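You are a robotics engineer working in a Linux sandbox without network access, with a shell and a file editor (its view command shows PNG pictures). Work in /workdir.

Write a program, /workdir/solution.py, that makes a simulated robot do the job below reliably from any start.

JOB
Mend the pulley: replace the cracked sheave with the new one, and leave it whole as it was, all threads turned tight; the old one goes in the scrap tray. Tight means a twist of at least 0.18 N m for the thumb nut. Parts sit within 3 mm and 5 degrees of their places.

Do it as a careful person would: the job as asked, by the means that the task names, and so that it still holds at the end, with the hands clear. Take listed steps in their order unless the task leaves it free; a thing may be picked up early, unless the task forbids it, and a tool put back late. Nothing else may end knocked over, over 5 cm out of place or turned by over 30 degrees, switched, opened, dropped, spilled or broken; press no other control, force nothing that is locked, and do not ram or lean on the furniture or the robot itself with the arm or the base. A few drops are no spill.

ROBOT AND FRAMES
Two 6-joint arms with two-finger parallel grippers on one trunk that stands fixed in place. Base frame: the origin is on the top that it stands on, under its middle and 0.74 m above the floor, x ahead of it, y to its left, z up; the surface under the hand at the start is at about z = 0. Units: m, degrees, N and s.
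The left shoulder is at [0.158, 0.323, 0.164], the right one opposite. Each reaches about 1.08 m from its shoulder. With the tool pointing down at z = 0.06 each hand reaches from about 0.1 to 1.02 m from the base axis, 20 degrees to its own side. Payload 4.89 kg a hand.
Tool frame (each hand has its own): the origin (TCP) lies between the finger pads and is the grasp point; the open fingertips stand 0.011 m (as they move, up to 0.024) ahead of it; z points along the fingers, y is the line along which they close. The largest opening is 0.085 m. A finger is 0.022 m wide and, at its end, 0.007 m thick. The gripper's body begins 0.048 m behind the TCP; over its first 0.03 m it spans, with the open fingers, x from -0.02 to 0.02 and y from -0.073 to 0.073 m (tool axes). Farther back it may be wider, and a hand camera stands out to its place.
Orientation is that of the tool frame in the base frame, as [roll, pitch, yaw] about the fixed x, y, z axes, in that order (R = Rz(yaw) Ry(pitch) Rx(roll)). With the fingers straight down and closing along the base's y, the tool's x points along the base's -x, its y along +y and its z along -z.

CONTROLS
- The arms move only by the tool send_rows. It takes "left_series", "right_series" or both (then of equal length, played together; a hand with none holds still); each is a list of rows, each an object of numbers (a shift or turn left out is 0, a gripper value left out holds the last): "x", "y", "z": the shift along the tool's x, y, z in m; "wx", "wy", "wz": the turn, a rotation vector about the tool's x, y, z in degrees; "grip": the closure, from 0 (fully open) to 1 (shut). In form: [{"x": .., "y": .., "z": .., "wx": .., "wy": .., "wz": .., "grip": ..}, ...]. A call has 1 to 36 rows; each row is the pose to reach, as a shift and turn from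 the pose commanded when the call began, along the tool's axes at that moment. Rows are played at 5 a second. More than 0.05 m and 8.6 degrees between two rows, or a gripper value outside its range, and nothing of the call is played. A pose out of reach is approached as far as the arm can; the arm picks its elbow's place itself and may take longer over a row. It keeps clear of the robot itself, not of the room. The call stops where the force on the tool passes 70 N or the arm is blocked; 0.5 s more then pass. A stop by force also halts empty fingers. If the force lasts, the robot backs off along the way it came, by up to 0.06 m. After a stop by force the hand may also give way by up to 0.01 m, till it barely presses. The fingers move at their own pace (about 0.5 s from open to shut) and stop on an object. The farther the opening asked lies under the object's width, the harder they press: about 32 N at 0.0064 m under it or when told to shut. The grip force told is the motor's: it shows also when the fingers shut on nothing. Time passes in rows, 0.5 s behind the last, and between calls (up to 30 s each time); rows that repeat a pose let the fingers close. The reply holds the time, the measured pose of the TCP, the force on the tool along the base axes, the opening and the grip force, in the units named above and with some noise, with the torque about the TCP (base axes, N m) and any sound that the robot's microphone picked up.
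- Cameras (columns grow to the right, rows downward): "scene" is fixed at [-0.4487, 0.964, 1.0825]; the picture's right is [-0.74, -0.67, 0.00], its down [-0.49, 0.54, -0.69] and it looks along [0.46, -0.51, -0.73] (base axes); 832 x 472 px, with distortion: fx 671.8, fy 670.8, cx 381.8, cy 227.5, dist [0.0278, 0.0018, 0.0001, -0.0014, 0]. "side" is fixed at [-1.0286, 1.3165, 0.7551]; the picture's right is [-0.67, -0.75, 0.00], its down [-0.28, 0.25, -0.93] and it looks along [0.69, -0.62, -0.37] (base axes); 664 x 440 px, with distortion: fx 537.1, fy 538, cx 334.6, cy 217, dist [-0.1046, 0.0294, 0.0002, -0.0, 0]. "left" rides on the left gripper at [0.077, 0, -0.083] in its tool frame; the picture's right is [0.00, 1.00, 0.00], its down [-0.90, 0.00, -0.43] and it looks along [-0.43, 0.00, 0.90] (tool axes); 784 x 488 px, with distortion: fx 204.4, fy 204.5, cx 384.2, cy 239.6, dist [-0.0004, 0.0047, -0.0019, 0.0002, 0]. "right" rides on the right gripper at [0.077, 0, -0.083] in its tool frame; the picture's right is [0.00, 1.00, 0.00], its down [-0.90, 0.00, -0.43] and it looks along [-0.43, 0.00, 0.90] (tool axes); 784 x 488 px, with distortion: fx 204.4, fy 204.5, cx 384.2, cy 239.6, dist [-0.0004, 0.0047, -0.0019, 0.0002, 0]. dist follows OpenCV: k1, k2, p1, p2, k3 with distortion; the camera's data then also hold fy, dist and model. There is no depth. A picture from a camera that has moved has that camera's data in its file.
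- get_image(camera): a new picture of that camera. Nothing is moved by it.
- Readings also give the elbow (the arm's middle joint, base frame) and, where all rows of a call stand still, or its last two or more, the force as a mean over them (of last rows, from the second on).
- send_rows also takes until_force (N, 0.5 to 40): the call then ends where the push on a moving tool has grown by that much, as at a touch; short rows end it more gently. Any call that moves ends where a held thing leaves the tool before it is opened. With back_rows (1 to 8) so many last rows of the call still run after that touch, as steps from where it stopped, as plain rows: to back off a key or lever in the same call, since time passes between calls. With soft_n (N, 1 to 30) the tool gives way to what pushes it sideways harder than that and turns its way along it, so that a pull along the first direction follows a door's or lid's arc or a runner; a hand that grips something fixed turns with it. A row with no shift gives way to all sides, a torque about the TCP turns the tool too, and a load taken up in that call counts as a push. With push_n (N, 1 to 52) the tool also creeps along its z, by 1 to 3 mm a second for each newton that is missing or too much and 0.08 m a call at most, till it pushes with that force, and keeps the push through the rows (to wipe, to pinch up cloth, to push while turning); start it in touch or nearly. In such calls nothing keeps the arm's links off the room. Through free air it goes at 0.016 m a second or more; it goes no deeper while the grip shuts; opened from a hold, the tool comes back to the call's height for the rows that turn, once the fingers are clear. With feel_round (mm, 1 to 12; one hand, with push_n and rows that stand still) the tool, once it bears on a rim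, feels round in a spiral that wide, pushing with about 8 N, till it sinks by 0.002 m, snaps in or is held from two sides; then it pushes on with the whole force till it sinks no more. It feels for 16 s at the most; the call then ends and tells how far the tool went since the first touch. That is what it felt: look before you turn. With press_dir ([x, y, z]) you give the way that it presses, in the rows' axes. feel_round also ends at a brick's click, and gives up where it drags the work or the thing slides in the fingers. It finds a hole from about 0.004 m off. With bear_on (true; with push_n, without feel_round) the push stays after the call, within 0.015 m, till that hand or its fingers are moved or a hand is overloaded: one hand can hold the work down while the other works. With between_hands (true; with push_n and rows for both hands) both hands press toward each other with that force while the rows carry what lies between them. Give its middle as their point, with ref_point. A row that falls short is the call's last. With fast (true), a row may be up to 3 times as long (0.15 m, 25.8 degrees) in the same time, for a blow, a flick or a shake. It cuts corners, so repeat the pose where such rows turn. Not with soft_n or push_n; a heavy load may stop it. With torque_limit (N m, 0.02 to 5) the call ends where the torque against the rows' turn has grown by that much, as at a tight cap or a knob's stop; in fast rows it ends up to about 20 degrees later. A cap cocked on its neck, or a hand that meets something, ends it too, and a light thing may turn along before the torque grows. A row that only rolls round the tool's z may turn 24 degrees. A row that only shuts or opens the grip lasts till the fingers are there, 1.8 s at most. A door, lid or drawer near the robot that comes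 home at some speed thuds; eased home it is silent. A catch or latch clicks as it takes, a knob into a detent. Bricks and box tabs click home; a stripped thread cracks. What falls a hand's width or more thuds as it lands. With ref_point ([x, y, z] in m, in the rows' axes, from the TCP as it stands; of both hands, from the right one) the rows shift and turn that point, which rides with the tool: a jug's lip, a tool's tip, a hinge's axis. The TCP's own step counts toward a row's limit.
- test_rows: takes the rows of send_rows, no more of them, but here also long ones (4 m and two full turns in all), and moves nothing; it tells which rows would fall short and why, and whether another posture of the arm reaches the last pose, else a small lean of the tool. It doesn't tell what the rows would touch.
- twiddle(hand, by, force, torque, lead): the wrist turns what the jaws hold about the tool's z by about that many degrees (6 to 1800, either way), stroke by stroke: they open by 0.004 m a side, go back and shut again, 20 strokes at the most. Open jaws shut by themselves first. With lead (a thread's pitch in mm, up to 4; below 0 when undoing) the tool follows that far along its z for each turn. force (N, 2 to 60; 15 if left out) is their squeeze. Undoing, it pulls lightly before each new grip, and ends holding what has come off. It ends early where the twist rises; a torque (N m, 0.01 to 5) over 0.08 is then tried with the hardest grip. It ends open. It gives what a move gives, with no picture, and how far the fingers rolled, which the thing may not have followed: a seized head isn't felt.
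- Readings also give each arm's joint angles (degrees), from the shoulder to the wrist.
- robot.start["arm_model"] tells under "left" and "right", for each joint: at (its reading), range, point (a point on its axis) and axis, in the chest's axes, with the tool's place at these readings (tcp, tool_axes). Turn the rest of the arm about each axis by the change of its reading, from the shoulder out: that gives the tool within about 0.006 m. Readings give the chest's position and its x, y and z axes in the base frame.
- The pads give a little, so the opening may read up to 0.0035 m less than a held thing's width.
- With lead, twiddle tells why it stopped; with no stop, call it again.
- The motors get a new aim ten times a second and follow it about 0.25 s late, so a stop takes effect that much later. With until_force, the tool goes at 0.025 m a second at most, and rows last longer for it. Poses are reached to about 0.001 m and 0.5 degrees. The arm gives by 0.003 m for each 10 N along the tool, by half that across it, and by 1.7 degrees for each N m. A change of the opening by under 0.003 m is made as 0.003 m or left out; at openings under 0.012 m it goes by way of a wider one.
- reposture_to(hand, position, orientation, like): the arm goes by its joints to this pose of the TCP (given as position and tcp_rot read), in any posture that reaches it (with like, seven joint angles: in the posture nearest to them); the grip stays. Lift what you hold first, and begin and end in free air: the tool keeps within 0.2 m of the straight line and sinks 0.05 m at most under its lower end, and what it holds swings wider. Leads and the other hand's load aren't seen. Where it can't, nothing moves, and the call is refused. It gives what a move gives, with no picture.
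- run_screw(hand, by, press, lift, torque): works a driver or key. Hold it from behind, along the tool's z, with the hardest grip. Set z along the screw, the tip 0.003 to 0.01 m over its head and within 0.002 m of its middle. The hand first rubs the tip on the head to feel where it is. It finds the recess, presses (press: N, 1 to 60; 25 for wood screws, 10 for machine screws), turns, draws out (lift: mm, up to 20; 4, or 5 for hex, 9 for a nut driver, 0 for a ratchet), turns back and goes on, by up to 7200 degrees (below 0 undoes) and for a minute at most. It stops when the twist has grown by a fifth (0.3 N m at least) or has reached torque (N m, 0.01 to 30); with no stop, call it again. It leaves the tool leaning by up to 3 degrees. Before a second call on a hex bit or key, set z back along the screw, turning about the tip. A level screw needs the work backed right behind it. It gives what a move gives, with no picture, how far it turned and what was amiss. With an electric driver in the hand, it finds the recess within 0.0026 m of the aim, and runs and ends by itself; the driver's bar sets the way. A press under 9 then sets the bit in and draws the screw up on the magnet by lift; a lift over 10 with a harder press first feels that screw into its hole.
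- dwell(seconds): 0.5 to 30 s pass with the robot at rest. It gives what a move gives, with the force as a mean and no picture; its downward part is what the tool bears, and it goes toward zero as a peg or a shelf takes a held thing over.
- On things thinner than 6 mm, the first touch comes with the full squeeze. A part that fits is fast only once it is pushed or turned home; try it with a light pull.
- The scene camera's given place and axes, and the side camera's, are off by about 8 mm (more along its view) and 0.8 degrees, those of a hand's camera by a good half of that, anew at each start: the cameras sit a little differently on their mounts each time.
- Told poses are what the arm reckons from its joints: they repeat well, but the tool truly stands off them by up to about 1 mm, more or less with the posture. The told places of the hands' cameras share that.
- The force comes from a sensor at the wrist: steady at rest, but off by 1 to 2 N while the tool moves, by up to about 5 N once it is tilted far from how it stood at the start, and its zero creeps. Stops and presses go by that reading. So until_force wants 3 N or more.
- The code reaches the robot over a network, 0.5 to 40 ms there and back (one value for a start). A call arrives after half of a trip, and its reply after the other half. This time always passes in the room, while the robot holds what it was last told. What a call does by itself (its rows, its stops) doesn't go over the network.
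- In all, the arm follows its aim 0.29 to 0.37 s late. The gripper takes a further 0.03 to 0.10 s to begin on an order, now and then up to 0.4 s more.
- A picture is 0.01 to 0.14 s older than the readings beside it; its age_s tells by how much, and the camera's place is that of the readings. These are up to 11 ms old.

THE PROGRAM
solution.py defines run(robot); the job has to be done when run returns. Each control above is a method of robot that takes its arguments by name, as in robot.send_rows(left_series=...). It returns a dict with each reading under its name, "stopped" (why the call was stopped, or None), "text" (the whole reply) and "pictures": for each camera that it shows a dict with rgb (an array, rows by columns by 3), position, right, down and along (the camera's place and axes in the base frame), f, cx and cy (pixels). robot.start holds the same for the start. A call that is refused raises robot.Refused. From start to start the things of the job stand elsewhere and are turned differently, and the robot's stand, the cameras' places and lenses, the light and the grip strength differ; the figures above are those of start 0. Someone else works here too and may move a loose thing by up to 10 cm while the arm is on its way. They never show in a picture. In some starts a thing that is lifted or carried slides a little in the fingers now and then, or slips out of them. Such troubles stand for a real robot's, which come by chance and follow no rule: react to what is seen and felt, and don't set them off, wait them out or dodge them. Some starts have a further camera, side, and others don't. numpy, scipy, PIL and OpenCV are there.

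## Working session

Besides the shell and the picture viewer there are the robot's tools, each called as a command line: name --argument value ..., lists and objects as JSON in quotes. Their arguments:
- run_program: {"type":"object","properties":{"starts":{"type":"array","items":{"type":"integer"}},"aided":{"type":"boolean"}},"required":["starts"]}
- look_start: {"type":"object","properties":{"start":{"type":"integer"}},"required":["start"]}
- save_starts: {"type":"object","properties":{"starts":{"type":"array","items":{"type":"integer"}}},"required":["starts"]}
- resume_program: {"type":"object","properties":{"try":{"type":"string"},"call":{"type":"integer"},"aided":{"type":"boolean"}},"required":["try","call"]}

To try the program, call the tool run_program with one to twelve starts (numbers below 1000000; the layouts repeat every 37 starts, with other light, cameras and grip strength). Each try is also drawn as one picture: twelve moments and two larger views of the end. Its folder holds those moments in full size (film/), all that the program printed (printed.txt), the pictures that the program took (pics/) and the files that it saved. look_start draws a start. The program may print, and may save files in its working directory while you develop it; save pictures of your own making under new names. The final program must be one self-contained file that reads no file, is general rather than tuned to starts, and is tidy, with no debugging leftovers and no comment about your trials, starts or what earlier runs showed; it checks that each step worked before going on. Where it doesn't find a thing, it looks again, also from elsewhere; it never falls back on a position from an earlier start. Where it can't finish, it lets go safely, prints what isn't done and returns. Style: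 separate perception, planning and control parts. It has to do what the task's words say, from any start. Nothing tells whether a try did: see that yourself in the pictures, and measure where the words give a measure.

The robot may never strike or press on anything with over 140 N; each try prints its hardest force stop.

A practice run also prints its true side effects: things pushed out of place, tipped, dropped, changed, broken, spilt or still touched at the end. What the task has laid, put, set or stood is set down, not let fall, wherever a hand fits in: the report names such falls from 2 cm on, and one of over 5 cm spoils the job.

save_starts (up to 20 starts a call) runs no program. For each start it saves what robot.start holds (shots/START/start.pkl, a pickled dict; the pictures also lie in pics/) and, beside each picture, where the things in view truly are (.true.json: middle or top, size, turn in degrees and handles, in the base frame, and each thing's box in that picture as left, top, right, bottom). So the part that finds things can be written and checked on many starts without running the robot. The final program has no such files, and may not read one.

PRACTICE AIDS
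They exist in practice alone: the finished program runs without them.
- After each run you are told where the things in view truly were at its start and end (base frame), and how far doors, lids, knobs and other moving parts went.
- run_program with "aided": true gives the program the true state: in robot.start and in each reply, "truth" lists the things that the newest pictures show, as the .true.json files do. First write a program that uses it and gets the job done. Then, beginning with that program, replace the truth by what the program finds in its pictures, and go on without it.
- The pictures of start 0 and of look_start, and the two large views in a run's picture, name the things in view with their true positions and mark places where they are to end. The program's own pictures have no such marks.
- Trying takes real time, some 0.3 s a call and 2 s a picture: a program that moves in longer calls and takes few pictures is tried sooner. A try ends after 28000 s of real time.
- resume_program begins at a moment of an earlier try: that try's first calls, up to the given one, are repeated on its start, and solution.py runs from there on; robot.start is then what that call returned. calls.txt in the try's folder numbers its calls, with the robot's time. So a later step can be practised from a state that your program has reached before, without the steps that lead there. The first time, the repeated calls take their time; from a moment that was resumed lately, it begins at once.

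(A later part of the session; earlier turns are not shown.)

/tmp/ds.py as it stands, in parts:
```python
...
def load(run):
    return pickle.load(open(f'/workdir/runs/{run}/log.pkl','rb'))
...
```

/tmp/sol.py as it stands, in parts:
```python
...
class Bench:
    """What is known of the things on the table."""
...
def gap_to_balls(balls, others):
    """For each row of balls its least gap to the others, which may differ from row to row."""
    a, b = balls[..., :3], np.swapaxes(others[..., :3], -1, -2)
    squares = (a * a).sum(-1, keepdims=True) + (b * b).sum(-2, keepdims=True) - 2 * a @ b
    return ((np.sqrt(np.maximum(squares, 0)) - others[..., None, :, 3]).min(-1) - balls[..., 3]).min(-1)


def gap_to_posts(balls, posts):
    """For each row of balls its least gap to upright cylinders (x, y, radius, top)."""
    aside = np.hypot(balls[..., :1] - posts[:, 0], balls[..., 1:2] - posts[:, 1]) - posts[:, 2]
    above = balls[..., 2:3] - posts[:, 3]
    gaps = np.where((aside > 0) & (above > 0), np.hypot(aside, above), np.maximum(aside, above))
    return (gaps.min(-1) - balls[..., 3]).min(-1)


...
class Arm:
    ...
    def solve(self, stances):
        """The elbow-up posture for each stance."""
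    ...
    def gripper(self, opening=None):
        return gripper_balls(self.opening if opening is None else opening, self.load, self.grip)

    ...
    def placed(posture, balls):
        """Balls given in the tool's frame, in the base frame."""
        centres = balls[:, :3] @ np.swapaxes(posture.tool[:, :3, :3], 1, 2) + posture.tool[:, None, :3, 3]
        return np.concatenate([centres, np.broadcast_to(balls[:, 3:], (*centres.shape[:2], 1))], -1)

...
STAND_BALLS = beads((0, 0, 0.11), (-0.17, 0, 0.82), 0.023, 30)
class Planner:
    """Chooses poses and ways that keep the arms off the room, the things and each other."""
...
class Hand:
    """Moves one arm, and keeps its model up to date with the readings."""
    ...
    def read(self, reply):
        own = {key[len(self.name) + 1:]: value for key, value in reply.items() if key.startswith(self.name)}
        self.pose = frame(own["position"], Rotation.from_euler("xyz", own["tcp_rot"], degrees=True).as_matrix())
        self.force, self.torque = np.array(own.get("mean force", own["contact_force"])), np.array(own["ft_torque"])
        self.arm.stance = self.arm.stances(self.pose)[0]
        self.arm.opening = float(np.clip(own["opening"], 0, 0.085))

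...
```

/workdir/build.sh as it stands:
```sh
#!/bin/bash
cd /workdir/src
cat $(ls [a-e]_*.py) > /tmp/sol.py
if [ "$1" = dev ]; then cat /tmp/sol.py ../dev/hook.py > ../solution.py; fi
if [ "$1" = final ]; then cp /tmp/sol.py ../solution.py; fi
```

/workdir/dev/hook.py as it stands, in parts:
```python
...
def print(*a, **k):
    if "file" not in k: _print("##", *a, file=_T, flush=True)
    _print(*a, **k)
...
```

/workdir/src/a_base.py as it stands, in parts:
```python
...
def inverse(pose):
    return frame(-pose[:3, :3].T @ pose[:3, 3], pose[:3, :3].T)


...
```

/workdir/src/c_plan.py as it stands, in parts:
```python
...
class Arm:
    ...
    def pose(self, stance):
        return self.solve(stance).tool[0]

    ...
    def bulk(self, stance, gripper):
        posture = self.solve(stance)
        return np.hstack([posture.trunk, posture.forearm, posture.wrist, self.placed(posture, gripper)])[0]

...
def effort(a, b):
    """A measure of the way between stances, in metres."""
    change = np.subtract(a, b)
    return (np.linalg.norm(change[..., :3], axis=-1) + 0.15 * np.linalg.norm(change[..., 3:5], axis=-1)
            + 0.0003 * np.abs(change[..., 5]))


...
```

```bash
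cd /workdir; cat /tmp/tr.sh; cat dev/hook.py; /tmp/tr.sh 010_start5 18 30 260; cat runs/010_start5/printed.txt
```

```text
#!/bin/bash
# tr.sh run from to
awk -v a=$2 -v b=$3 '{ if ($1 ~ /^[0-9]+$/) n=$1; if (n>=a && n<=b) print }' /workdir/runs/$1/trace.txt | sed -E 's/STOP stopped in row ([0-9]+) \([a-z ]+\): the force on the tool changed.*/STOP\1f/; s/<(put_together|take_apart|_run_code|_run_module_as_main)//g; s/, /,/g' | cut -c1-${4:-150}


# ---- dev tracing (not in the final file) ----
import pickle, sys, traceback, inspect, time
_T = open("trace.txt", "w"); _LOG = []; _TRUTH = [[]]; _N = [0]
np.set_printoptions(precision=4, suppress=True, linewidth=220)
def _tr(*a): print(*a, file=_T, flush=True)
def _where():
    names = [f.function for f in inspect.stack(0) if f.function not in ("_where", "_call", "call", "send", "play", "retry", "_w", "run", "_run", "<module>", "advance", "bring", "<genexpr>")]
    return "<".join(names[:4])
class _Robot:
    def __init__(s, r): s.r, s.start, s.Refused = r, r.start, r.Refused; _LOG.append(("start", r.start))
    def __getattr__(s, name):
        def call(**k):
            rep = getattr(s.r, name)(**k); _N[0] += 1
            keep = dict(rep)
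            if rep.get("pictures"):
                keep["pictures"] = {c: {**p, "rgb": cv2.imencode(".png", np.asarray(p["rgb"]))[1]} for c, p in rep["pictures"].items()}
            _LOG.append((name, keep))
            if "truth" in rep and name == "get_image":
                t = rep["truth"]; _TRUTH[0] = t["things"] if isinstance(t, dict) else t
            if name == "send_rows":
                h = "left" if "left_series" in k else "right"
                snd = [l for l in rep["text"].split("\n") if "sound" in l or "hear" in l or "short" in l]
                _tr(_N[0], h[0], _where(), len(k[h + "_series"]), "t%.0f" % rep["time_s"], rep[h + "_position"], "q7", rep[h + "_joint angles"][6], "F", rep.get(h + "_mean force", rep[h + "_contact_force"]), "Tz", rep[h + "_ft_torque"][2], "op", rep[h + "_opening"], "STOP " + rep["stopped"][:90] if rep["stopped"] else "", snd or "")
            else: _tr(_N[0], "PIC", k.get("camera"), _where())
            return rep
        return call
_TN = {"shell": "pulley shell", "cheek": "outer cheek", "nut": "thumb nut"}
def _err(b):
    p = b.pose @ frame((0.0205, 0, 0)) if b.shape == "shell" else b.pose
    c = [t for t in _TRUTH[0] if t["name"] == _TN.get(b.shape, b.shape)]
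    s = "%s %.2f/%d" % (b.shape[:5], b.support, b.seen)
    if not c: return s
    t = min(c, key=lambda t: np.linalg.norm(np.array(t["centre"]) - p[:3, 3]))
    e = (p[:3, 3] - (t["centre"][0], t["centre"][1], t["foot_top_z"][0] if b.shape != "shell" else t["centre"][2] - .0345)) * 1000
    return s + " e(%.1f %.1f %.1f" % tuple(e) + (" %.1f" % wrap(yaw_of(p) - t["yaw"] - 180) if b.shape in PLATES else "") + (" tilt%d" % t["tilt"] if t["tilt"] else "") + ")"
def _wrap(name):
    f = getattr(Perception, name)
    def _w(self, *a, **k):
        r = f(self, *a, **k)
        if name in ("pulley", "part"): _tr("   ", name, r and [np.round([*b.pose[:3, 3], yaw_of(b.pose)], 4) for b in r[0].values()][0], r and "; ".join(_err(b) for b in r[0].values()))
        elif name == "in_hand": _tr("    in_hand", _err(r), np.round(r.offset * [1e3, 1e3, 1e3, 57.3, 57.3, 57.3], 1))
        elif name == "calibrate": _tr("    calibrate", r, np.round(a[0][0][0].mount.offset * [1e3, 1e3, 1e3, 57.3, 57.3, 57.3], 2))
        elif name == "sightings": _tr("    sightings", a[1].name, [tuple(round(float(x), 3) for x in s) for s in r[:3]])
        elif name == "room": _tr("    room", r, *[np.round([*p[:2, 3], yaw_of(p)], 3) for p in (self.bench.mat, self.bench.leaflet) if p is not None])
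        elif name == "tray": _tr("    tray", r, r and np.round([*self.bench.tray[:2, 3], yaw_of(self.bench.tray)], 3))
        return r
    setattr(Perception, name, _w)
for _n in ("pulley", "part", "in_hand", "calibrate", "sightings", "room", "tray"): _wrap(_n)
_print, _run = print, run
def print(*a, **k):
    if "file" not in k: _print("##", *a, file=_T, flush=True)
    _print(*a, **k)
def run(robot):
    try: _run(_Robot(robot))
    except Exception: _print(traceback.format_exc()[-900:]); _tr(traceback.format_exc())
    finally: pickle.dump(_LOG, open("log.pkl", "wb"))
18 r go<travel<rest<use 13 t28 [0.3346,-0.0314,0.2491] q7 -61.4 F [-0.1,0.1,-0.2] Tz 0.0 op 0.0853  
19 r go<travel<rest<use 12 t31 [0.3605,-0.2197,0.341] q7 0.3 F [-0.5,0.2,-0.6] Tz 0.0 op 0.0853  
20 l go<travel<view_of<inspect 8 t34 [0.1821,0.6859,0.1991] q7 -0.1 F [0.1,0.8,0.5] Tz -0.01 op 0.0853  
21 l go<travel<view_of<inspect 13 t37 [0.236,0.5185,0.1091] q7 -54.0 F [0.3,0.7,0.6] Tz 0.01 op 0.0853  ["left hand out of reach,approached as far as the arm can: row 11 (row 11: the arm would meet the robot's body; short by 0.005 m and 2.0 degrees)"]
## Mishap: the left hand was stopped on its way.
22 l go<travel<view_of<inspect 1 t38 [0.2365,0.5181,0.1094] q7 -54.2 F [0.6,0.3,0.1] Tz 0.01 op 0.0853  ["left hand out of reach,approached as far as the arm can: row 1 (row 1: the arm would meet the robot's body; short by 0.011 m and 5.0 degrees)"]
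## Mishap: the left hand was stopped on its way.
23 l go<travel<view_of<inspect 1 t39 [0.2365,0.5181,0.1094] q7 -54.2 F [0.3,0.1,0.0] Tz 0.0 op 0.0853  ["left hand out of reach,approached as far as the arm can: row 1 (row 1: the arm would meet the robot's body; short by 0.012 m and 6.0 degrees)"]
## Mishap: the left hand was stopped on its way.
24 l go<travel<view_of<inspect 1 t40 [0.2365,0.5181,0.1094] q7 -54.2 F [0.3,0.2,0.2] Tz 0.01 op 0.0853  ["left hand out of reach,approached as far as the arm can: row 1 (row 1: the arm would meet the robot's body; short by 0.012 m and 6.0 degrees)"]
## Mishap: the left hand was stopped on its way.
## Stopped: the left hand was stopped on its way. Not done: find the things; take the pulley apart; put the cracked sheave in the scrap tray; put the pulley together with the new sheave; turn the thumb nuts tight; leave the pulley in its place and check it.
25 l go<travel<rest<leave 17 t40 [0.2365,0.5181,0.1094] q7 -54.2 F [0.4,0.2,0.1] Tz 0.01 op 0.0853  ["left hand out of reach,approached as far as the arm can: row 1 (row 1: the arm would meet the robot's body; short by 0.017 m and 7.0 degrees)"]
## Mishap: the left hand was stopped on its way.
26 l go<travel<rest<leave 5 t42 [0.3048,0.6473,0.1896] q7 -13.2 F [-0.1,0.3,0.2] Tz 0.0 op 0.0853  
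## Mishap: the left hand was stopped on its way.
27 l go<travel<rest<leave 4 t44 [0.2643,0.7778,0.2421] q7 -2.1 F [0.3,0.2,-0.6] Tz 0.0 op 0.0853  
## Mishap: the left hand was stopped on its way.
28 l go<travel<rest<leave 3 t45 [0.1793,0.8456,0.276] q7 1.0 F [0.0,0.4,-0.3] Tz 0.0 op 0.0853  
## Mishap: the left hand was stopped on its way.
## The hands couldn't be taken clear: the left hand was stopped on its way.
Mishap: the left hand was stopped on its way.
Mishap: the left hand was stopped on its way.
Mishap: the left hand was stopped on its way.
Mishap: the left hand was stopped on its way.
Stopped: the left hand was stopped on its way. Not done: find the things; take the pulley apart; put the cracked sheave in the scrap tray; put the pulley together with the new sheave; turn the thumb nuts tight; leave the pulley in its place and check it.
Mishap: the left hand was stopped on its way.
Mishap: the left hand was stopped on its way.
Mishap: the left hand was stopped on its way.
Mishap: the left hand was stopped on its way.
The hands couldn't be taken clear: the left hand was stopped on its way.
```

```bash
cd /workdir; cat /tmp/dbg.py | head -40; python3 - <<'E'
import pickle
L=pickle.load(open('runs/010_start5/log.pkl','rb'))
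for i in (20,21,22,25,26,27,28):
    r=L[i][1]; print(i,r['left_joint angles'],r['left_tcp_rot'],r['left_elbow'],r['stopped']); 
print(L[21][1]['text']); print(L[25][1]['text'][:600])
print(L[21][1].keys())
E
```

```text
from mock import *
def parts(pl,arm,stances,gripper,without=()):
    posture = arm.solve(stances); hand = arm.placed(posture, gripper)
    whole = np.hstack([posture.trunk[:, 4:], posture.forearm, posture.wrist, hand]); beside = arm.other.bulk(arm.other.stance, arm.other.gripper())
    return dict(j=posture.joints.round(0),fixed=gap_to_balls(whole,pl.fixed_balls),other=gap_to_balls(whole,beside),wt=gap_to_balls(posture.wrist[:,4:],posture.trunk),ht=gap_to_balls(hand,posture.trunk),hf=gap_to_balls(hand,posture.forearm),
      posts=gap_to_posts(np.hstack([posture.wrist, hand]), np.vstack([pl.fixed_posts, pl.bench.posts(without)])),leaf=pl.gap_to_leaflet(whole),flank=(whole[...,1]-whole[...,3]).min(1)-pl.flank)
if __name__=='__main__':
  for i in (21,22,27):
    j=run_mock(i); a=j.right.arm
    poses=[at_height(j.bench.tray,.004)@flat(0,0,0,y+180-yaw_of(a.grip))@inverse(a.grip) for y in (90,270,0,180)]
    for k,v in parts(j.planner,a,a.stances(poses),a.gripper(.06),['tray']).items(): print(k,v.tolist() if k=='j' else v)
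20 [-92.7, -31.7, 0.0, 134.2, 102.6, 89.8, -0.1] [-179.8, 0.1, -87.4] [0.0781, 0.1969, 0.5261] None
21 [-70.6, -51.8, 0.0, 152.9, 101.3, 90.1, -54.0] [179.8, 0.0, -163.3] [-0.044, 0.102, 0.4271] None
22 [-70.4, -51.7, 0.0, 152.9, 101.4, 90.1, -54.2] [179.8, 0.0, -163.8] [-0.0449, 0.1031, 0.427] None
25 [-70.4, -51.7, 0.0, 152.9, 101.4, 90.1, -54.2] [179.8, 0.0, -163.8] [-0.0449, 0.1031, 0.427] None
26 [-66.4, -22.7, 0.0, 131.1, 108.0, 90.1, -13.2] [-180.0, -0.4, -126.7] [0.0009, 0.2667, 0.5559] None
27 [-79.3, -12.3, 0.0, 116.3, 104.0, 90.0, -2.1] [-180.0, -0.1, -102.8] [0.0501, 0.3301, 0.579] None
28 [-92.2, -8.9, 0.0, 108.5, 99.6, 89.6, 1.0] [-179.6, -0.1, -86.8] [0.0691, 0.3552, 0.5841] None
time_s: 36.7
left_position: [0.236, 0.5185, 0.1091]
left_tcp_rot: [179.8, 0.0, -163.3]
left_contact_force: [0.3, 0.7, 0.6]
left_ft_torque: [-0.09, 0.04, 0.01]
left_opening: 0.0853
left_grip_force: 0.1
left_joint angles: [-70.6, -51.8, 0.0, 152.9, 101.3, 90.1, -54.0]
left_elbow: [-0.044, 0.102, 0.4271]
left hand out of reach, approached as far as the arm can: row 11 (row 11: the arm would meet the robot's body; short by 0.005 m and 2.0 degrees)
right_position: [0.3605, -0.2194, 0.341]
right_tcp_rot: [-179.8, -0.2, -168.2]
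right_contact_force: [-0.3, 0.4, -0.6]
right_ft_torque: [-0.07, -0.06, 0.01]
right_opening: 0.0853
right_grip_force: 0.0
right_joint angles: [12.1, -21.3, 0.0, 107.9, 86.4, 90.2, 0.3]
right_elbow: [-0.0929, -0.4457, 0.56]
left joints allow a turn about the tool's z of: [0.0, -20.0]
chest position: [0.0001, -0.0, 0.164]
chest axes: [[1.0, 0.0, 0.0], [0.0, 1.0, 0.0], [0.0, 0.0, 1.0]]
time_s: 40.5
left_position: [0.2365, 0.5181, 0.1094]
left_tcp_rot: [179.8, 0.0, -163.8]
left_contact_force: [0.4, 0.2, 0.1]
left_ft_torque: [-0.03, 0.06, 0.01]
left_opening: 0.0853
left_grip_force: 0.2
left_joint angles: [-70.4, -51.7, 0.0, 152.9, 101.4, 90.1, -54.2]
left_elbow: [-0.0449, 0.1031, 0.427]
left hand out of reach, approached as far as the arm can: row 1 (row 1: the arm would meet the robot's body; short by 0.017 m and 7.0 degrees)
right_position: [0.3605, -0.2194, 0.341]
right_tcp_rot: [-179.8, -0.2, -168.2]
right_contact_force: [-0.1, 0.4, -0.6]
right_ft_torque: [-0.08, -0.02, 0.
dict_keys(['stopped', 'text', 'time_s', 'left_position', 'left_tcp_rot', 'left_contact_force', 'left_ft_torque', 'left_opening', 'left_grip_force', 'left_joint angles', 'left_elbow', 'left hand out of reach, approached as far as the arm can', 'right_position', 'right_tcp_rot', 'right_contact_force', 'right_ft_torque', 'right_opening', 'right_grip_force', 'right_joint angles', 'right_elbow', "left joints allow a turn about the tool's z of", 'chest position', 'chest axes', 'truth', 'pictures'])
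```

```bash
cd /workdir; ./build.sh; cd /tmp; python3 - <<'E'
import pickle, sys
sys.path.insert(0,'/tmp')
from sol import *
np.set_printoptions(precision=3,suppress=True,linewidth=200)
L=pickle.load(open('/workdir/runs/010_start5/log.pkl','rb'))
st=L[0][1]
print(st['arm_model']['left']['point'], st['arm_model']['left']['axis'])
class R: start=st
l,r=Hand(R,'left'),Hand(R,'right')
b=Bench(); pl=Planner(b,[l.arm,r.arm])
l.read(L[21][1]); r.read(L[21][1])
a=l.arm
p=a.solve(a.stance); print(p.joints, a.shoulder); print(p.trunk[0]); print(p.forearm[0]); print(p.wrist[0])
hand=a.placed(p,a.gripper())
whole=np.hstack([p.trunk[:,4:],p.forearm,p.wrist,hand])
print('stand',gap_to_balls(whole,STAND_BALLS),'wt',gap_to_balls(p.wrist[:,4:],p.trunk),'ht',gap_to_balls(hand,p.trunk),'hf',gap_to_balls(hand,p.forearm),'posts',gap_to_posts(np.hstack([p.wrist,hand]),pl.fixed_posts))
E
```

```text
[[0.06, 0.42, 0.0], [0.1218, 0.2966, 0.0], [0.1218, 0.2966, 0.0], [-0.0797, 0.3421, 0.3939], [0.2667, 0.5158, 0.3347], [0.3236, 0.4022, 0.3347], [0.4131, 0.447, 0.2348]] [[0.0, 0.0, -1.0], [-0.4481, 0.894, 0.0], [0.0, 0.0, 0.0], [-0.4481, 0.894, 0.0], [0.4481, -0.894, 0.0], [0.894, 0.4481, 0.0005], [-0.0007, 0.0003, 1.0]]
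[[-70.717 -51.856 152.988 101.293  90.118 -54.017]] [0.06  0.42  0.164]
[[ 0.06   0.42   0.064  0.066]
 [ 0.06   0.42   0.104  0.066]
 [ 0.06   0.42   0.144  0.066]
 [ 0.06   0.42   0.184  0.066]
 [ 0.107  0.403  0.164  0.063]
 [ 0.14   0.392  0.164  0.063]
 [ 0.173  0.38   0.164  0.063]
 [ 0.206  0.369  0.164  0.063]
 [ 0.19   0.374  0.164  0.057]
 [ 0.179  0.343  0.19   0.057]
 [ 0.168  0.311  0.216  0.057]
 [ 0.157  0.28   0.243  0.057]
 [ 0.146  0.248  0.269  0.057]
 [ 0.135  0.217  0.295  0.057]
 [ 0.124  0.185  0.321  0.057]
 [ 0.113  0.154  0.348  0.057]
 [ 0.102  0.122  0.374  0.057]
 [ 0.091  0.09   0.4    0.057]
 [ 0.08   0.059  0.426  0.057]
 [ 0.096  0.053  0.426  0.065]
 [ 0.047  0.07   0.426  0.065]
 [-0.002  0.087  0.426  0.065]
 [-0.05   0.105  0.426  0.065]]
[[-0.05   0.105  0.426  0.046]
 [-0.038  0.141  0.419  0.046]
 [-0.025  0.177  0.411  0.046]
 [-0.012  0.213  0.404  0.046]
 [ 0.001  0.25   0.396  0.046]
 [ 0.013  0.286  0.389  0.046]
 [ 0.026  0.322  0.381  0.046]
 [ 0.039  0.359  0.374  0.046]
 [ 0.051  0.395  0.366  0.046]
 [ 0.064  0.431  0.358  0.046]
 [ 0.077  0.468  0.351  0.046]]
[[0.063 0.473 0.351 0.048]
 [0.109 0.456 0.351 0.048]
 [0.156 0.44  0.351 0.048]
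 [0.203 0.423 0.351 0.048]
 [0.198 0.409 0.351 0.048]
 [0.211 0.445 0.351 0.048]
 [0.224 0.482 0.351 0.048]
 [0.236 0.518 0.351 0.048]
 [0.236 0.518 0.366 0.045]
 [0.236 0.518 0.332 0.045]
 [0.236 0.518 0.299 0.045]
 [0.236 0.518 0.265 0.045]
 [0.236 0.518 0.231 0.045]]
stand [0.02] wt [0.058] ht [0.022] hf [0.103] posts [0.13]
```

```bash
cd /workdir; ls runs/010_start5 runs/010_start5/film; cat runs/010_start5/calls.txt | sed -n 18,26p | cut -c1-200
```

```text
runs/010_start5:
calls.txt
film
film.png
log.pkl
pics
printed.txt
solution.py
trace.txt

runs/010_start5/film:
00_0s.png
01_7s.png
02_9s.png
03_9s.png
04_16s.png
05_23s.png
06_28s.png
07_34s.png
08_40s.png
09_40s.png
10_45s.png
11_45s.png
18 28.1 s send_rows
19 31.2 s send_rows
20 33.8 s send_rows
21 36.7 s send_rows
22 37.7 s send_rows
23 38.6 s send_rows
24 39.6 s send_rows
25 40.5 s send_rows
26 42.2 s send_rows
```

```bash
cd /workdir; cat src/a_base.py src/b_vision.py src/c_plan.py src/d_control.py > solution.py; cat >> solution.py <<'E'

import pickle
def gaps_of(pl, arm, stances, gripper):
    p = arm.solve(stances); hand = arm.placed(p, gripper)
    whole = np.hstack([p.trunk[:, 4:], p.forearm, p.wrist, hand]); beside = arm.other.bulk(arm.other.stance, arm.other.gripper())
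    g = np.column_stack([gap_to_balls(whole, STAND_BALLS), gap_to_balls(whole, beside), gap_to_balls(p.wrist[:, 4:], p.trunk), gap_to_balls(hand, p.trunk),
        gap_to_balls(hand, p.forearm), gap_to_posts(np.hstack([p.wrist, hand]), pl.fixed_posts)])
    return np.where(p.sound[:, None], g, -1)
def run(robot):
    hands = Hand(robot, "left"), Hand(robot, "right")
    pl = Planner(Bench(), [h.arm for h in hands])
    rng = np.random.default_rng(int(abs(hands[0].pose[0,3]) * 1e4))
    out = []
    for n in range(260):
        h = hands[n % 2]; arm = h.arm; gr = arm.gripper()
        want = [0, 1, 2, 3, 3, 3, 5, 5][(n // 2) % 8]
        for _ in range(60):
            N = 300
            ang = rng.uniform(-np.pi, np.pi, N); rad = rng.uniform(0.1, 0.6, N)
            lean = rng.normal(0, 0.25, (N, 2)).clip(-0.55, 0.55) * (rng.random((N, 1)) < 0.5)
            S = np.column_stack([arm.shoulder[0] + rad * np.cos(ang), arm.shoulder[1] + rad * np.sin(ang), rng.uniform(0.015, 0.3, N), lean, rng.uniform(-160, 160, N)])
            G = gaps_of(pl, arm, S, gr)
            ok = (G.argmin(1) == want) & (G.min(1) > -0.02) & (G.min(1) < 0.0)
            if not ok.any(): continue
            bad = S[np.argmax(ok)]
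            T = bad + rng.normal(0, 1, (200, 6)) * (0.05, 0.05, 0.04, 0, 0, 15)
            GT = gaps_of(pl, arm, T, gr).min(1)
            cand = np.where(GT > 0.05)[0]
            found = None
            for c in cand[np.argsort(effort(T[cand], bad))][:6]:
                top = T[c].copy(); top[2] = max(0.34, top[2])
                first = np.vstack([np.linspace(arm.stance, top, 13)[1:], np.linspace(top, T[c], 5)[1:]])
                last = np.linspace(T[c], bad, 21)[1:]
                if gaps_of(pl, arm, first, gr).min() > 0.04 and gaps_of(pl, arm, last, gr).min() > -0.03 and np.abs(np.diff(arm.solve(first).joints[:, 0])).max() < 40:
                    found = np.vstack([first, last]); break
            if found is not None: break
        else:
            continue
        poses = arm.solve(found).tool
        ch = [inverse(h.pose) @ p for p in poses]
        rows = [dict(zip(("x", "y", "z", "wx", "wy", "wz"), map(float, np.append(c[:3, 3], Rotation.from_matrix(c[:3, :3]).as_rotvec(degrees=True))))) for c in ch]
        try:
            rep = robot.test_rows(**{h.name + "_series": rows})
            txt = rep["text"]
        except robot.Refused as e:
            txt = "REFUSED " + str(e)
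        out.append((h.name, found, gaps_of(pl, arm, found, gr), txt))
    pickle.dump((robot.start["arm_model"], {k: v for k, v in robot.start.items() if k != "pictures"}, out), open("self.pkl", "wb"))
    print(len(out)); print(out[0][3][:700])
E
python3 -c "import ast;ast.parse(open('solution.py').read())"
```

```text
(no output)
```

run_program --starts '[5,2]'

```text
start 5: the program ran to its end; ended at 53 s after 232 calls; force stops 0; side effects: none; picture: runs/011_start5/film.png
truly, at the start (base frame, m): pulley shell middle [0.317, 0.225, 0.037], turned -52.0 degrees; sheave middle [0.2, 0.487, 0.007], turned 159.0 degrees; middle plate middle [0.329, 0.208, 0.039], turned -52.0 degrees; sheave middle [0.329, 0.208, 0.043], turned -52.0 degrees; outer cheek middle [0.329, 0.208, 0.055], turned -52.0 degrees; thumb nut middle [0.301, 0.245, 0.066], turned -52.0 degrees; thumb nut middle [0.357, 0.172, 0.066], turned -52.0 degrees; cracked sheave middle [0.329, 0.208, 0.019], turned -52.0 degrees; scrap top [0.317, -0.14, 0.004], turned -90.0 degrees; leaflet middle [0.552, 0.222, 0.133], turned -85.0 degrees; scrap tray middle [0.317, -0.14, 0.015], turned -90.0 degrees
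truly, at the end (base frame, m): pulley shell middle [0.317, 0.225, 0.037], turned -52.0 degrees; sheave middle [0.2, 0.487, 0.007], turned 159.0 degrees; middle plate middle [0.329, 0.208, 0.039], turned -52.0 degrees; sheave middle [0.329, 0.208, 0.043], turned -52.0 degrees; outer cheek middle [0.329, 0.208, 0.055], turned -52.0 degrees; thumb nut middle [0.301, 0.245, 0.066], turned -52.0 degrees; thumb nut middle [0.357, 0.172, 0.066], turned -52.0 degrees; cracked sheave middle [0.329, 0.208, 0.019], turned -52.0 degrees; scrap top [0.317, -0.14, 0.004], turned -90.0 degrees; leaflet middle [0.552, 0.222, 0.133], turned -85.0 degrees; scrap tray middle [0.317, -0.14, 0.015], turned -90.0 degrees
232
left hand would fall short: row 12, 13, 14, 15, 16, 17, 18, 19, 20, 21, 22, 23, 24, 25, 26, 27, 28, 29, 30, 31, 32, 33, 34, 35, 36 (row 12: joint 6 at its end (1 is at the shoulder); short by 0.005 m and 45.0 degrees; another posture of the arm reaches the last pose)

start 2: the program ran to its end; ended at 47 s after 230 calls; force stops 0; side effects: none; picture: runs/011_start2/film.png
truly, at the start (base frame, m): pulley shell middle [0.259, 0.11, 0.037], turned -108.0 degrees; sheave middle [0.079, 0.196, 0.007], turned 67.0 degrees; middle plate middle [0.253, 0.09, 0.039], turned -108.0 degrees; outer cheek middle [0.253, 0.09, 0.055], turned -108.0 degrees; thumb nut middle [0.267, 0.134, 0.066], turned -108.0 degrees; thumb nut middle [0.239, 0.046, 0.066], turned -108.0 degrees; cracked sheave middle [0.253, 0.09, 0.019], turned -108.0 degrees; scrap top [0.267, -0.14, 0.004], turned -90.0 degrees; leaflet middle [0.534, 0.131, 0.133], turned -91.0 degrees; scrap tray middle [0.267, -0.14, 0.015], turned -90.0 degrees
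truly, at the end (base frame, m): pulley shell middle [0.259, 0.11, 0.037], turned -108.0 degrees; sheave middle [0.079, 0.196, 0.007], turned 67.0 degrees; middle plate middle [0.253, 0.09, 0.039], turned -108.0 degrees; outer cheek middle [0.253, 0.09, 0.055], turned -108.0 degrees; thumb nut middle [0.267, 0.134, 0.066], turned -108.0 degrees; thumb nut middle [0.239, 0.046, 0.066], turned -108.0 degrees; cracked sheave middle [0.253, 0.09, 0.019], turned -108.0 degrees; scrap top [0.267, -0.14, 0.004], turned -90.0 degrees; leaflet middle [0.534, 0.131, 0.133], turned -91.0 degrees; scrap tray middle [0.267, -0.14, 0.015], turned -90.0 degrees
230
left hand would fall short: row 35, 36 (row 35: the arm would meet the robot's body; short by 0.005 m and 1.0 degrees; no clear posture reaches the last pose from here; it does with the tool turned by [2.0, -13.0, -7.0] degrees about the base axes)
```

```bash
cd /tmp; cat > /tmp/selfa.py <<'E'
import pickle,re,sys,collections
from sol import *
np.set_printoptions(precision=3,suppress=True,linewidth=200)
R=[]
for run in ('011_start5','011_start2'):
    am,st,out=pickle.load(open(f'/workdir/runs/{run}/self.pkl','rb'))
    for name,S,G,txt in out:
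        m=re.search(r'\(row (\d+): ([^;(]*)',txt)
        R.append((st,name,S,G,(int(m.group(1))-1,m.group(2)) if m else (None,txt[:30]),txt))
if __name__=='__main__':
    print(collections.Counter(r[4][1] for r in R))
    by=collections.defaultdict(list)
    for st,name,S,G,(i,why),txt in R:
        k=G[-1].argmin()
        if i is None: by[k].append(('free',G[-1].min()))
        elif i>=16: by[k].append((why[:20],G[i,k]))
        else: by[k].append(('early '+why[:20],G[i].min()))
    for k in sorted(by):
        print(['stand','other','wt','ht','hf','posts'][k])
        d=collections.defaultdict(list)
        for w,g in by[k]: d[w].append(g)
        for w,g in d.items(): print('   ',w,len(g),np.percentile(g,[0,10,50,90,100]))
E
python3 /tmp/selfa.py
```

```text
Counter({"the arm would meet the robot's body": 214, 'every row is in reach': 135, 'joint 6 at its end ': 77, 'the arm would meet the other arm': 36})
stand
    early joint 6 at its end  13 [0.056 0.057 0.081 0.129 0.13 ]
    free 30 [-0.019 -0.016 -0.008 -0.002 -0.   ]
    the arm would meet t 23 [-0.015 -0.014 -0.007  0.01   0.027]
    joint 6 at its end  2 [0.026 0.027 0.03  0.032 0.033]
other
    free 23 [-0.018 -0.018 -0.006 -0.001 -0.   ]
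    the arm would meet t 35 [-0.019 -0.011  0.007  0.025  0.037]
    early joint 6 at its end  10 [0.057 0.067 0.092 0.12  0.122]
wt
    the arm would meet t 5 [0.03  0.031 0.036 0.04  0.041]
    early joint 6 at its end  1 [0.1 0.1 0.1 0.1 0.1]
ht
    the arm would meet t 163 [-0.003  0.001  0.015  0.023  0.045]
    early joint 6 at its end  26 [0.048 0.068 0.105 0.13  0.138]
    free 2 [-0.003 -0.003 -0.002 -0.001 -0.001]
    joint 6 at its end  1 [0.044 0.044 0.044 0.044 0.044]
posts
    the arm would meet t 24 [-0.021 -0.017 -0.007 -0.001  0.007]
    free 80 [-0.02  -0.018 -0.009 -0.001 -0.   ]
    early joint 6 at its end  21 [0.048 0.056 0.11  0.138 0.138]
    joint 6 at its end  3 [0.033 0.036 0.047 0.047 0.047]
```

```bash
cd /tmp; cat > /tmp/selfb.py <<'E'
from selfa import *
rows=[]
for st,name,S,G,(i,why),txt in R:
    if i is None or i<16 or 'meet' not in why: continue
    st=dict(st,pictures={})
    class Rb: start=st
    l,r=Hand(Rb,'left'),Hand(Rb,'right'); pl=Planner(Bench(),[l.arm,r.arm])
    a=(l if name=='left' else r).arm
    s=(S[i]+S[i-1])/2
    p=a.solve(s); hand=a.placed(p,a.gripper())[0]
    groups=dict(trunk=p.trunk[0],fore=p.forearm[0],wrist=p.wrist[0],hand=hand,stand=STAND_BALLS,other=a.other.bulk(a.other.stance,a.other.gripper()))
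    def pair(A,B):
        d=np.linalg.norm(A[:,None,:3]-B[None,:,:3],axis=2)-A[:,None,3]-B[None,:,3]; i,j=np.unravel_index(d.argmin(),d.shape); return d[i,j],i,j
    c=[(*pair(groups['hand'],groups['trunk']),'hand','trunk'),(*pair(groups['wrist'][4:],groups['trunk']),'wrist4','trunk')]
    for g in ('trunk','fore','wrist','hand'):
        for o in ('stand','other'): c.append((*pair(groups[g],groups[o]),g,o))
    c.append((G[i,5],0,0,'hand','posts'))
    rows.append((min(c),why[22:30],p.joints[0].round(0)))
by=collections.defaultdict(list)
for (d,i,j,g,o),why,q in rows: by[(g,o,int(i),why)].append((round(d*1000),int(j)))
for k in sorted(by): print(k,sorted(by[k]))
E
python3 /tmp/selfb.py | sed 's/np.int64//g; s/, /,/g' | cut -c1-420
```

```text
('hand','other',1,' other a') [(0,12),(8,12),(14,7),(16,7),(32,12)]
('hand','other',2,' other a') [(-17,12),(-12,12),(-11,11),(-1,7),(-1,10),(0,7),(3,10),(6,10),(9,7)]
('hand','other',4,' other a') [(4,7),(6,7),(15,7)]
('hand','other',10,' other a') [(7,7),(10,7),(17,12),(17,13),(25,10)]
('hand','posts',0," robot's") [(-21,0),(-18,0),(-17,0),(-16,0),(-15,0),(-15,0),(-13,0),(-12,0),(-11,0),(-9,0),(-9,0),(-8,0),(-7,0),(-6,0),(-5,0),(-4,0),(-3,0),(-3,0),(-3,0),(-2,0),(-2,0),(0,0),(3,0),(7,0)]
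('hand','stand',1," robot's") [(-14,9),(-11,1)]
('hand','stand',2,' other a') [(12,9)]
('hand','stand',2," robot's") [(-14,11)]
('hand','stand',4," robot's") [(-8,3),(-5,3)]
('hand','stand',5," robot's") [(-8,5),(-5,6)]
('hand','stand',10," robot's") [(-6,5),(-3,5)]
('hand','stand',11," robot's") [(-9,9)]
('hand','trunk',1," robot's") [(21,6)]
('hand','trunk',2," robot's") [(-2,4),(-1,5),(-1,7),(0,5),(0,7),(1,5),(1,6),(2,5),(2,6),(2,7),(2,7),(2,7),(2,7),(3,5),(3,5),(3,6),(3,6),(3,6),(3,6),(4,6),(4,6),(4,7),(4,7),(4,7),(5,3),(5,7),(5,7),(5,7),(5,7),(6,5),(6,7),(7,7),(8,7),(9,7),(9,7),(10,6),(11,7),(13,4),(13,5),(13,7),(13,7),(14,5),(15,7),(16,6),(16,6),(17,7),(19,6),(19,7),(20,6),(21,5)]
('hand','trunk',4," robot's") [(2,5),(15,5),(16,7),(18,6),(19,7),(20,7),(21,6),(22,6),(23,7),(24,6),(25,6),(25,7),(25,7),(26,6),(26,7),(27,7)]
('hand','trunk',5," robot's") [(5,5),(6,5),(9,5),(9,5),(11,5),(12,5),(13,5),(14,3),(16,6),(17,7),(18,6),(18,7),(19,5),(19,7),(19,7),(20,4),(20,7),(22,6),(22,6),(22,7),(22,7),(23,6),(24,6),(25,6),(25,6),(25,7),(26,6),(26,6)]
('hand','trunk',6," robot's") [(18,6),(20,7),(22,6)]
('hand','trunk',8," robot's") [(3,5),(6,5),(10,5),(14,7),(15,5),(17,6),(19,4),(19,6),(19,6),(23,6)]
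('hand','trunk',10," robot's") [(9,5),(11,5),(15,5),(16,4),(16,7),(16,7),(17,5),(17,7),(18,6),(19,6),(20,7),(20,7),(21,6),(21,7),(22,6),(22,6),(22,6),(22,7),(23,6),(24,6),(24,7),(24,7),(25,7),(26,7),(27,7),(28,6)]
('hand','trunk',11," robot's") [(6,5),(7,5),(12,3),(12,4),(12,7),(14,3),(15,7),(16,7),(17,7),(18,7),(22,6),(22,6),(22,6),(23,6),(23,7),(23,7),(23,7),(24,7),(26,6),(26,6),(27,6)]
('hand','trunk',12," robot's") [(12,5),(15,5),(17,10)]
('hand','trunk',14," robot's") [(4,7),(7,5),(14,7),(15,5),(16,7),(18,6),(18,6),(19,7),(20,7),(21,6),(25,6)]
('trunk','stand',19," robot's") [(-14,12)]
('trunk','stand',21," robot's") [(4,12)]
('trunk','stand',22," robot's") [(2,12),(6,12)]
('wrist','other',7,' other a') [(-9,38),(-1,15),(18,19)]
('wrist','other',8,' other a') [(-10,12),(-10,49),(-5,13),(26,19),(27,19),(27,19),(36,16),(39,19)]
('wrist','other',10,' other a') [(9,7)]
('wrist','stand',0," robot's") [(5,14)]
('wrist','stand',3," robot's") [(-3,15)]
('wrist','stand',4,' other a') [(23,13)]
('wrist','stand',7," robot's") [(-8,13),(-6,11)]
('wrist','stand',8," robot's") [(-8,9),(-6,9)]
('wrist4','trunk',0," robot's") [(27,10)]
```

```bash
cd /workdir; grep -E "^ +pulley|^##|^[0-9]+ PIC" runs/010_start2/trace.txt | cut -c1-110 | tail -70
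```

```text
5 PIC right look<survey<_run_code<_run_module_as_main
    pulley [ 0.2549  0.089   0.005  71.6974] shell 0.87/15 e(2.4 -1.5 2.5 -0.3); crack 0.00/0; middl 1.00/5 e(
6 PIC scene fixed_views<survey<_run_code<_run_module_as_main
7 PIC side fixed_views<survey<_run_code<_run_module_as_main
9 PIC right look<calibrate<survey<_run_code
    pulley [ 0.2516  0.09    0.0033 72.0415] shell 1.00/6 e(-1.0 -0.5 0.9 0.0); crack 0.00/0; middl 0.00/0 e(-
11 PIC right look<calibrate<survey<_run_code
    pulley [ 0.2545  0.089   0.0029 71.7368] shell 0.88/17 e(1.9 -1.6 0.4 -0.3); crack 0.00/0; middl 1.00/1 e(
13 PIC right look<calibrate<survey<_run_code
    pulley [ 0.255   0.0913  0.003  72.0512] shell 0.00/4 e(2.3 0.8 0.4 0.1); crack 0.00/0; middl 0.00/0 e(2.0
15 PIC right look<calibrate<survey<_run_code
    pulley [ 0.2515  0.0917  0.0027 72.0994] shell 1.00/44 e(-1.2 1.2 0.1 0.1); crack 0.00/0; middl 1.00/4 e(-
17 PIC right look<view_of<find_pulley<survey
    pulley [ 0.2528  0.0904  0.0025 72.005 ] shell 0.90/10 e(0.2 -0.1 0.0 0.0); crack 0.00/0; middl 0.83/6 e(0
19 PIC right look<view_of<inspect<find_part
22 PIC right look<see_part<reach_for<take
    pulley [ 0.2534  0.0904  0.0029 71.9777] shell 0.89/37 e(0.7 -0.1 0.4 -0.0); crack 0.00/0; middl 1.00/5 e(
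65 PIC right look<see_part<reach_for<take
    pulley [ 0.2526  0.09    0.0029 72.1653] shell 0.60/10 e(-0.1 -0.5 0.4 0.2); crack 0.00/0; middl 0.00/0 e(
108 PIC right look<see_part<reach_for<take
    pulley [  0.2797   0.0898   0.0028 105.6457] shell 0.75/93 e(0.1 0.5 0.3 -0.4); crack 0.00/0; middl 1.00/9
110 PIC right look<see_part<reach_for<take
    pulley [  0.2797   0.089    0.0026 106.1232] shell 1.00/28 e(-0.0 -0.3 0.1 0.1); crack 0.00/0; middl 1.00/
124 PIC right look<see_part<reach_for<take
    pulley [  0.2796   0.0891   0.0035 105.6827] shell 0.66/32 e(0.0 -0.2 1.0 -0.3); crack 0.00/0; middl 0.95/
139 PIC right look<see_part<reach_for<take
    pulley [  0.2795   0.0889   0.0033 105.7533] shell 0.74/46 e(-0.1 -0.4 0.8 -0.2); crack 0.00/0; middl 0.96
153 PIC right look<see_part<reach_for<take
    pulley [  0.2794   0.0889   0.0028 105.5938] shell 0.95/126 e(-0.1 -0.4 0.3 -0.4); crack 0.78/83 e(0.3 0.1
162 PIC right look<view_of<find_tray<scrap
168 PIC right look<see_part<reach_for<take
177 PIC right look<line_up<fit_in<put_together
    pulley [  0.2799   0.0896   0.0019 106.2157] shell 0.72/138 e(0.1 0.3 -0.6 0.2)
205 PIC right look<see_part<reach_for<take
214 PIC right look<line_up<fit_in<put_together
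    pulley [  0.2792   0.0887   0.0021 105.9022] shell 0.87/95 e(0.6 0.4 -0.4 -0.1); sheav 1.00/109 e(-0.4 0.3
243 PIC right look<see_part<reach_for<take
252 PIC right look<line_up<fit_in<put_together
    pulley [  0.2793   0.088    0.0026 105.6895] shell 0.88/105 e(0.8 -0.2 0.1 -0.3); middl 1.00/125 e(-0.6 -0
271 PIC right look<see_part<reach_for<take
280 PIC right look<line_up<fit_in<put_together
    pulley [  0.2788   0.0893   0.0025 106.0842] shell 0.75/65 e(0.1 1.0 -0.0 0.1); middl 1.00/84 e(-0.3 1.3 -
## Stopped: the first thumb nut is out of reach. Not done: put the pulley together with the new sheave; turn t
```

```bash
cd /workdir; /tmp/tr.sh 010_start2 22 107 190 | sed -E 's/<(reach_for|take|survey)//g' | awk 'NR<12 || NR>30'
```

```text
22 PIC right look<see_part
    pulley [ 0.2534  0.0904  0.0029 71.9777] shell 0.89/37 e(0.7 -0.1 0.4 -0.0); crack 0.00/0; middl 1.00/5 e(0.4 0.3 -0.1 0.0); sheav 0.00/0 e(174.3 -105.7 35.9); cheek 1.00/80 e(0.3 0.4 -0
23 r go<slide<come_down 1 t34 [0.2384,0.0467,0.1192] q7 -18.6 F [0.2,0.7,0.4] Tz -0.01 op 0.0444  
24 r settle<come_down 2 t35 [0.2395,0.0463,0.1191] q7 -18.4 F [-0.3,-0.2,0.1] Tz -0.01 op 0.0444  
25 r settle<come_down 2 t36 [0.2394,0.0463,0.1192] q7 -18.8 F [-0.1,0.5,-0.1] Tz -0.02 op 0.0444  
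26 r settle<come_down 2 t37 [0.2385,0.0465,0.1191] q7 -18.1 F [-0.1,0.4,0.2] Tz -0.02 op 0.0444  
27 r lower<come_down 9 t39 [0.2386,0.0469,0.086] q7 -18.1 F [-0.2,-0.3,0.6] Tz -0.01 op 0.0444  
28 r roll_to<unscrew 8 t42 [0.2388,0.0469,0.0858] q7 160.0 F [-0.2,0.6,0.0] Tz -0.01 op 0.0444  
29 r shut_on<grasp<unscrew 1 t43 [0.239,0.0468,0.086] q7 159.5 F [0.17,-0.09,0.26] Tz -0.04 op 0.026  
30 r roll_to<unscrew 14 t46 [0.2391,0.0466,0.0865] q7 -159.9 F [-0.1,0.1,0.3] Tz -0.05 op 0.026  
31 r open_to<unscrew 1 t47 [0.2391,0.0466,0.0865] q7 -159.9 F [-0.25,0.12,0.39] Tz -0.02 op 0.0368  
51 r open_to<unscrew 1 t92 [0.2388,0.0461,0.0907] q7 -159.8 F [-0.27,0.18,-0.04] Tz -0.01 op 0.0364  
52 r roll_to<unscrew 14 t95 [0.2391,0.0464,0.0907] q7 159.9 F [-0.5,0.2,0.4] Tz -0.01 op 0.0364  
53 r shut_on<grasp<unscrew 1 t96 [0.2389,0.0463,0.0908] q7 159.9 F [-1.62,-0.62,0.97] Tz -0.03 op 0.026  
54 r roll_to<unscrew 13 t99 [0.2393,0.0463,0.0914] q7 -143.5 F [-0.2,-0.2,0.6] Tz -0.03 op 0.026  
55 r wait<is_anchored<unscrew 3 t101 [0.2393,0.0463,0.0914] q7 -143.5 F [-0.29,-0.14,0.61] Tz -0.03 op 0.026  
56 r is_anchored<unscrew 4 t102 [0.2389,0.0464,0.0934] q7 -143.5 F [-0.48,0.21,-0.54] Tz -0.03 op 0.026  
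57 r go<slide<rise 4 t104 [0.239,0.0461,0.1197] q7 -143.5 F [-0.6,0.3,-0.5] Tz -0.02 op 0.026  
58 r go<travel<hover<park 3 t105 [0.2962,0.0639,0.1037] q7 -127.3 F [-1.0,0.3,-0.2] Tz -0.02 op 0.026  
59 r go<travel<hover<park 2 t106 [0.3234,0.072,0.0744] q7 -119.1 F [-0.7,-0.1,-0.4] Tz 0.0 op 0.026  
60 r lower<set_down<park 18 t110 [0.3236,0.0721,0.0286] q7 -119.1 F [-0.5,0.6,0.7] Tz -0.02 op 0.026 STOP17f
61 r open_to<set_down<park 1 t111 [0.3236,0.0721,0.0285] q7 -119.1 F [-0.48,0.46,0.35] Tz -0.01 op 0.0444  
62 r go<slide<rise<set_down 4 t112 [0.3236,0.0721,0.0785] q7 -119.1 F [-0.5,0.8,0.2] Tz -0.05 op 0.0444  
63 r go<travel<hover 5 t114 [0.3056,0.0933,0.1083] q7 -85.0 F [-1.0,-0.4,-0.2] Tz -0.04 op 0.0444  
64 r go<travel<hover 10 t117 [0.2677,0.1338,0.1191] q7 -15.6 F [-0.4,-0.8,0.2] Tz -0.03 op 0.0444  
65 PIC right look<see_part
    pulley [ 0.2526  0.09    0.0029 72.1653] shell 0.60/10 e(-0.1 -0.5 0.4 0.2); crack 0.00/0; middl 0.00/0 e(-0.4 0.0 -0.1 0.2); sheav 0.00/0 e(173.7 -106.0 35.9); cheek 0.92/222 e(-0.4 0.5
66 r go<slide<come_down 1 t118 [0.2666,0.1343,0.1191] q7 -15.5 F [-0.4,-0.4,0.9] Tz -0.03 op 0.0444  
67 r settle<come_down 2 t119 [0.2663,0.1334,0.1193] q7 -15.6 F [-0.8,0.0,0.2] Tz -0.02 op 0.0444  
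68 r settle<come_down 2 t120 [0.2673,0.134,0.119] q7 -16.3 F [-0.3,-0.2,-0.1] Tz -0.02 op 0.0444  
69 r settle<come_down 2 t121 [0.2672,0.1333,0.119] q7 -15.6 F [-0.4,0.4,-0.7] Tz -0.01 op 0.0444  
70 r lower<come_down 9 t123 [0.2669,0.1331,0.0854] q7 -15.6 F [-1.2,0.0,0.0] Tz 0.0 op 0.0444  
71 r roll_to<unscrew 8 t125 [0.2669,0.133,0.0852] q7 160.1 F [-0.8,0.0,-0.3] Tz 0.0 op 0.0444  
72 r shut_on<grasp<unscrew 1 t127 [0.2667,0.1332,0.0853] q7 160.2 F [-0.9,0.6,-0.03] Tz -0.01 op 0.026  
73 r roll_to<unscrew 14 t130 [0.2671,0.1332,0.0865] q7 -160.3 F [-0.6,0.1,-0.1] Tz -0.04 op 0.026  
74 r open_to<unscrew 1 t132 [0.2671,0.1332,0.0865] q7 -160.3 F [-0.65,0.12,-0.19] Tz -0.02 op 0.0364  
75 r roll_to<unscrew 14 t135 [0.267,0.1332,0.0866] q7 160.0 F [-0.5,0.0,-0.1] Tz -0.02 op 0.0364  
76 r shut_on<grasp<unscrew 1 t136 [0.2672,0.1333,0.0867] q7 160.0 F [0.23,0.2,0.21] Tz -0.03 op 0.0252  
77 r roll_to<unscrew 14 t139 [0.2667,0.1337,0.0873] q7 -159.8 F [-0.6,0.1,0.4] Tz -0.03 op 0.0252  
78 r open_to<unscrew 1 t140 [0.2667,0.1337,0.0873] q7 -159.8 F [-0.62,0.35,0.17] Tz 0.0 op 0.036  
79 r roll_to<unscrew 14 t144 [0.2668,0.1336,0.0876] q7 159.9 F [-0.7,0.3,0.2] Tz -0.01 op 0.036  
80 r shut_on<grasp<unscrew 1 t145 [0.2669,0.1339,0.0877] q7 159.9 F [0.1,0.56,0.6] Tz -0.03 op 0.0256  
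81 r roll_to<unscrew 14 t148 [0.266,0.133,0.0888] q7 -159.9 F [-2.2,-0.4,0.5] Tz -0.04 op 0.0256  
82 r open_to<unscrew 1 t149 [0.267,0.133,0.0888] q7 -159.9 F [-1.28,0.04,-0.05] Tz 0.0 op 0.0364  
83 r roll_to<unscrew 14 t153 [0.267,0.1335,0.0883] q7 160.0 F [-0.6,-0.1,0.0] Tz -0.01 op 0.0368  
84 r shut_on<grasp<unscrew 1 t154 [0.2671,0.1334,0.0885] q7 160.0 F [-0.04,0.33,0.23] Tz -0.01 op 0.0256  
85 r roll_to<unscrew 14 t157 [0.2662,0.1333,0.0893] q7 -160.0 F [-1.3,0.8,0.1] Tz -0.06 op 0.0256  
86 r open_to<unscrew 1 t158 [0.2662,0.1333,0.0893] q7 -160.0 F [-0.41,0.94,-0.12] Tz -0.03 op 0.0364  
87 r roll_to<unscrew 14 t162 [0.2663,0.1332,0.0894] q7 160.3 F [-0.6,0.8,0.0] Tz -0.01 op 0.0364  
88 r shut_on<grasp<unscrew 1 t163 [0.2662,0.1332,0.0894] q7 159.9 F [-0.66,0.23,0.08] Tz -0.04 op 0.0252  
89 r roll_to<unscrew 14 t166 [0.2665,0.1333,0.0903] q7 -160.0 F [-1.1,-0.2,-0.6] Tz -0.05 op 0.0252  
90 r open_to<unscrew 1 t167 [0.2665,0.1333,0.0903] q7 -160.1 F [-0.62,0.34,-0.39] Tz -0.03 op 0.036  
91 r roll_to<unscrew 14 t171 [0.2663,0.1333,0.0908] q7 160.2 F [-0.4,-0.2,-0.3] Tz 0.0 op 0.0364  
92 r shut_on<grasp<unscrew 1 t172 [0.2664,0.1334,0.0909] q7 160.2 F [0.42,0.38,0.04] Tz -0.01 op 0.026  
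93 r roll_to<unscrew 14 t175 [0.2666,0.1336,0.092] q7 -160.2 F [-2.2,0.0,3.3] Tz -0.05 op 0.026  
94 r open_to<unscrew 1 t176 [0.2662,0.1333,0.0911] q7 -159.9 F [-0.81,0.29,0.71] Tz -0.01 op 0.0356  
95 r roll_to<unscrew 14 t180 [0.2663,0.1332,0.0912] q7 159.9 F [-1.2,0.7,-0.1] Tz -0.01 op 0.0356  
96 r shut_on<grasp<unscrew 1 t180 [0.2663,0.1333,0.0913] q7 159.9 F [-1.27,0.48,0.25] Tz -0.01 op 0.0256  
97 r roll_to<unscrew 13 t184 [0.2664,0.1331,0.0918] q7 -141.4 F [-0.1,0.8,0.3] Tz -0.01 op 0.0256  
98 r wait<is_anchored<unscrew 3 t185 [0.2664,0.1331,0.0918] q7 -141.3 F [-0.1,0.57,0.2] Tz 0.0 op 0.0256  
99 r is_anchored<unscrew 4 t186 [0.2665,0.1332,0.0939] q7 -141.3 F [-0.49,0.31,-0.43] Tz -0.01 op 0.0256  
100 r go<slide<rise 4 t188 [0.2664,0.1332,0.1191] q7 -141.3 F [-0.7,0.7,-0.7] Tz -0.02 op 0.0256  
101 r go<travel<hover<park 3 t189 [0.2094,0.1079,0.1189] q7 -137.6 F [-0.3,0.5,0.2] Tz 0.0 op 0.0256  
102 r go<travel<hover<park 2 t190 [0.1801,0.0963,0.0745] q7 -135.4 F [0.0,-0.1,-0.5] Tz 0.0 op 0.0256  
103 r lower<set_down<park 18 t194 [0.1804,0.096,0.0289] q7 -135.4 F [-0.2,0.1,0.4] Tz 0.01 op 0.0256 STOP18f
104 r open_to<set_down<park 1 t195 [0.1804,0.096,0.0289] q7 -135.4 F [-0.17,-0.02,0.23] Tz 0.01 op 0.0444  
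105 r go<slide<rise<set_down 4 t197 [0.1802,0.0955,0.0793] q7 -135.4 F [0.4,0.3,-0.1] Tz -0.04 op 0.0448  
106 r go<travel<hover 6 t198 [0.2041,0.0945,0.1095] q7 -96.4 F [-0.5,0.2,-0.6] Tz -0.02 op 0.0748  
107 r go<travel<hover 12 t202 [0.253,0.0907,0.1138] q7 -17.3 F [-1.3,0.3,-0.9] Tz -0.03 op 0.0748  
```

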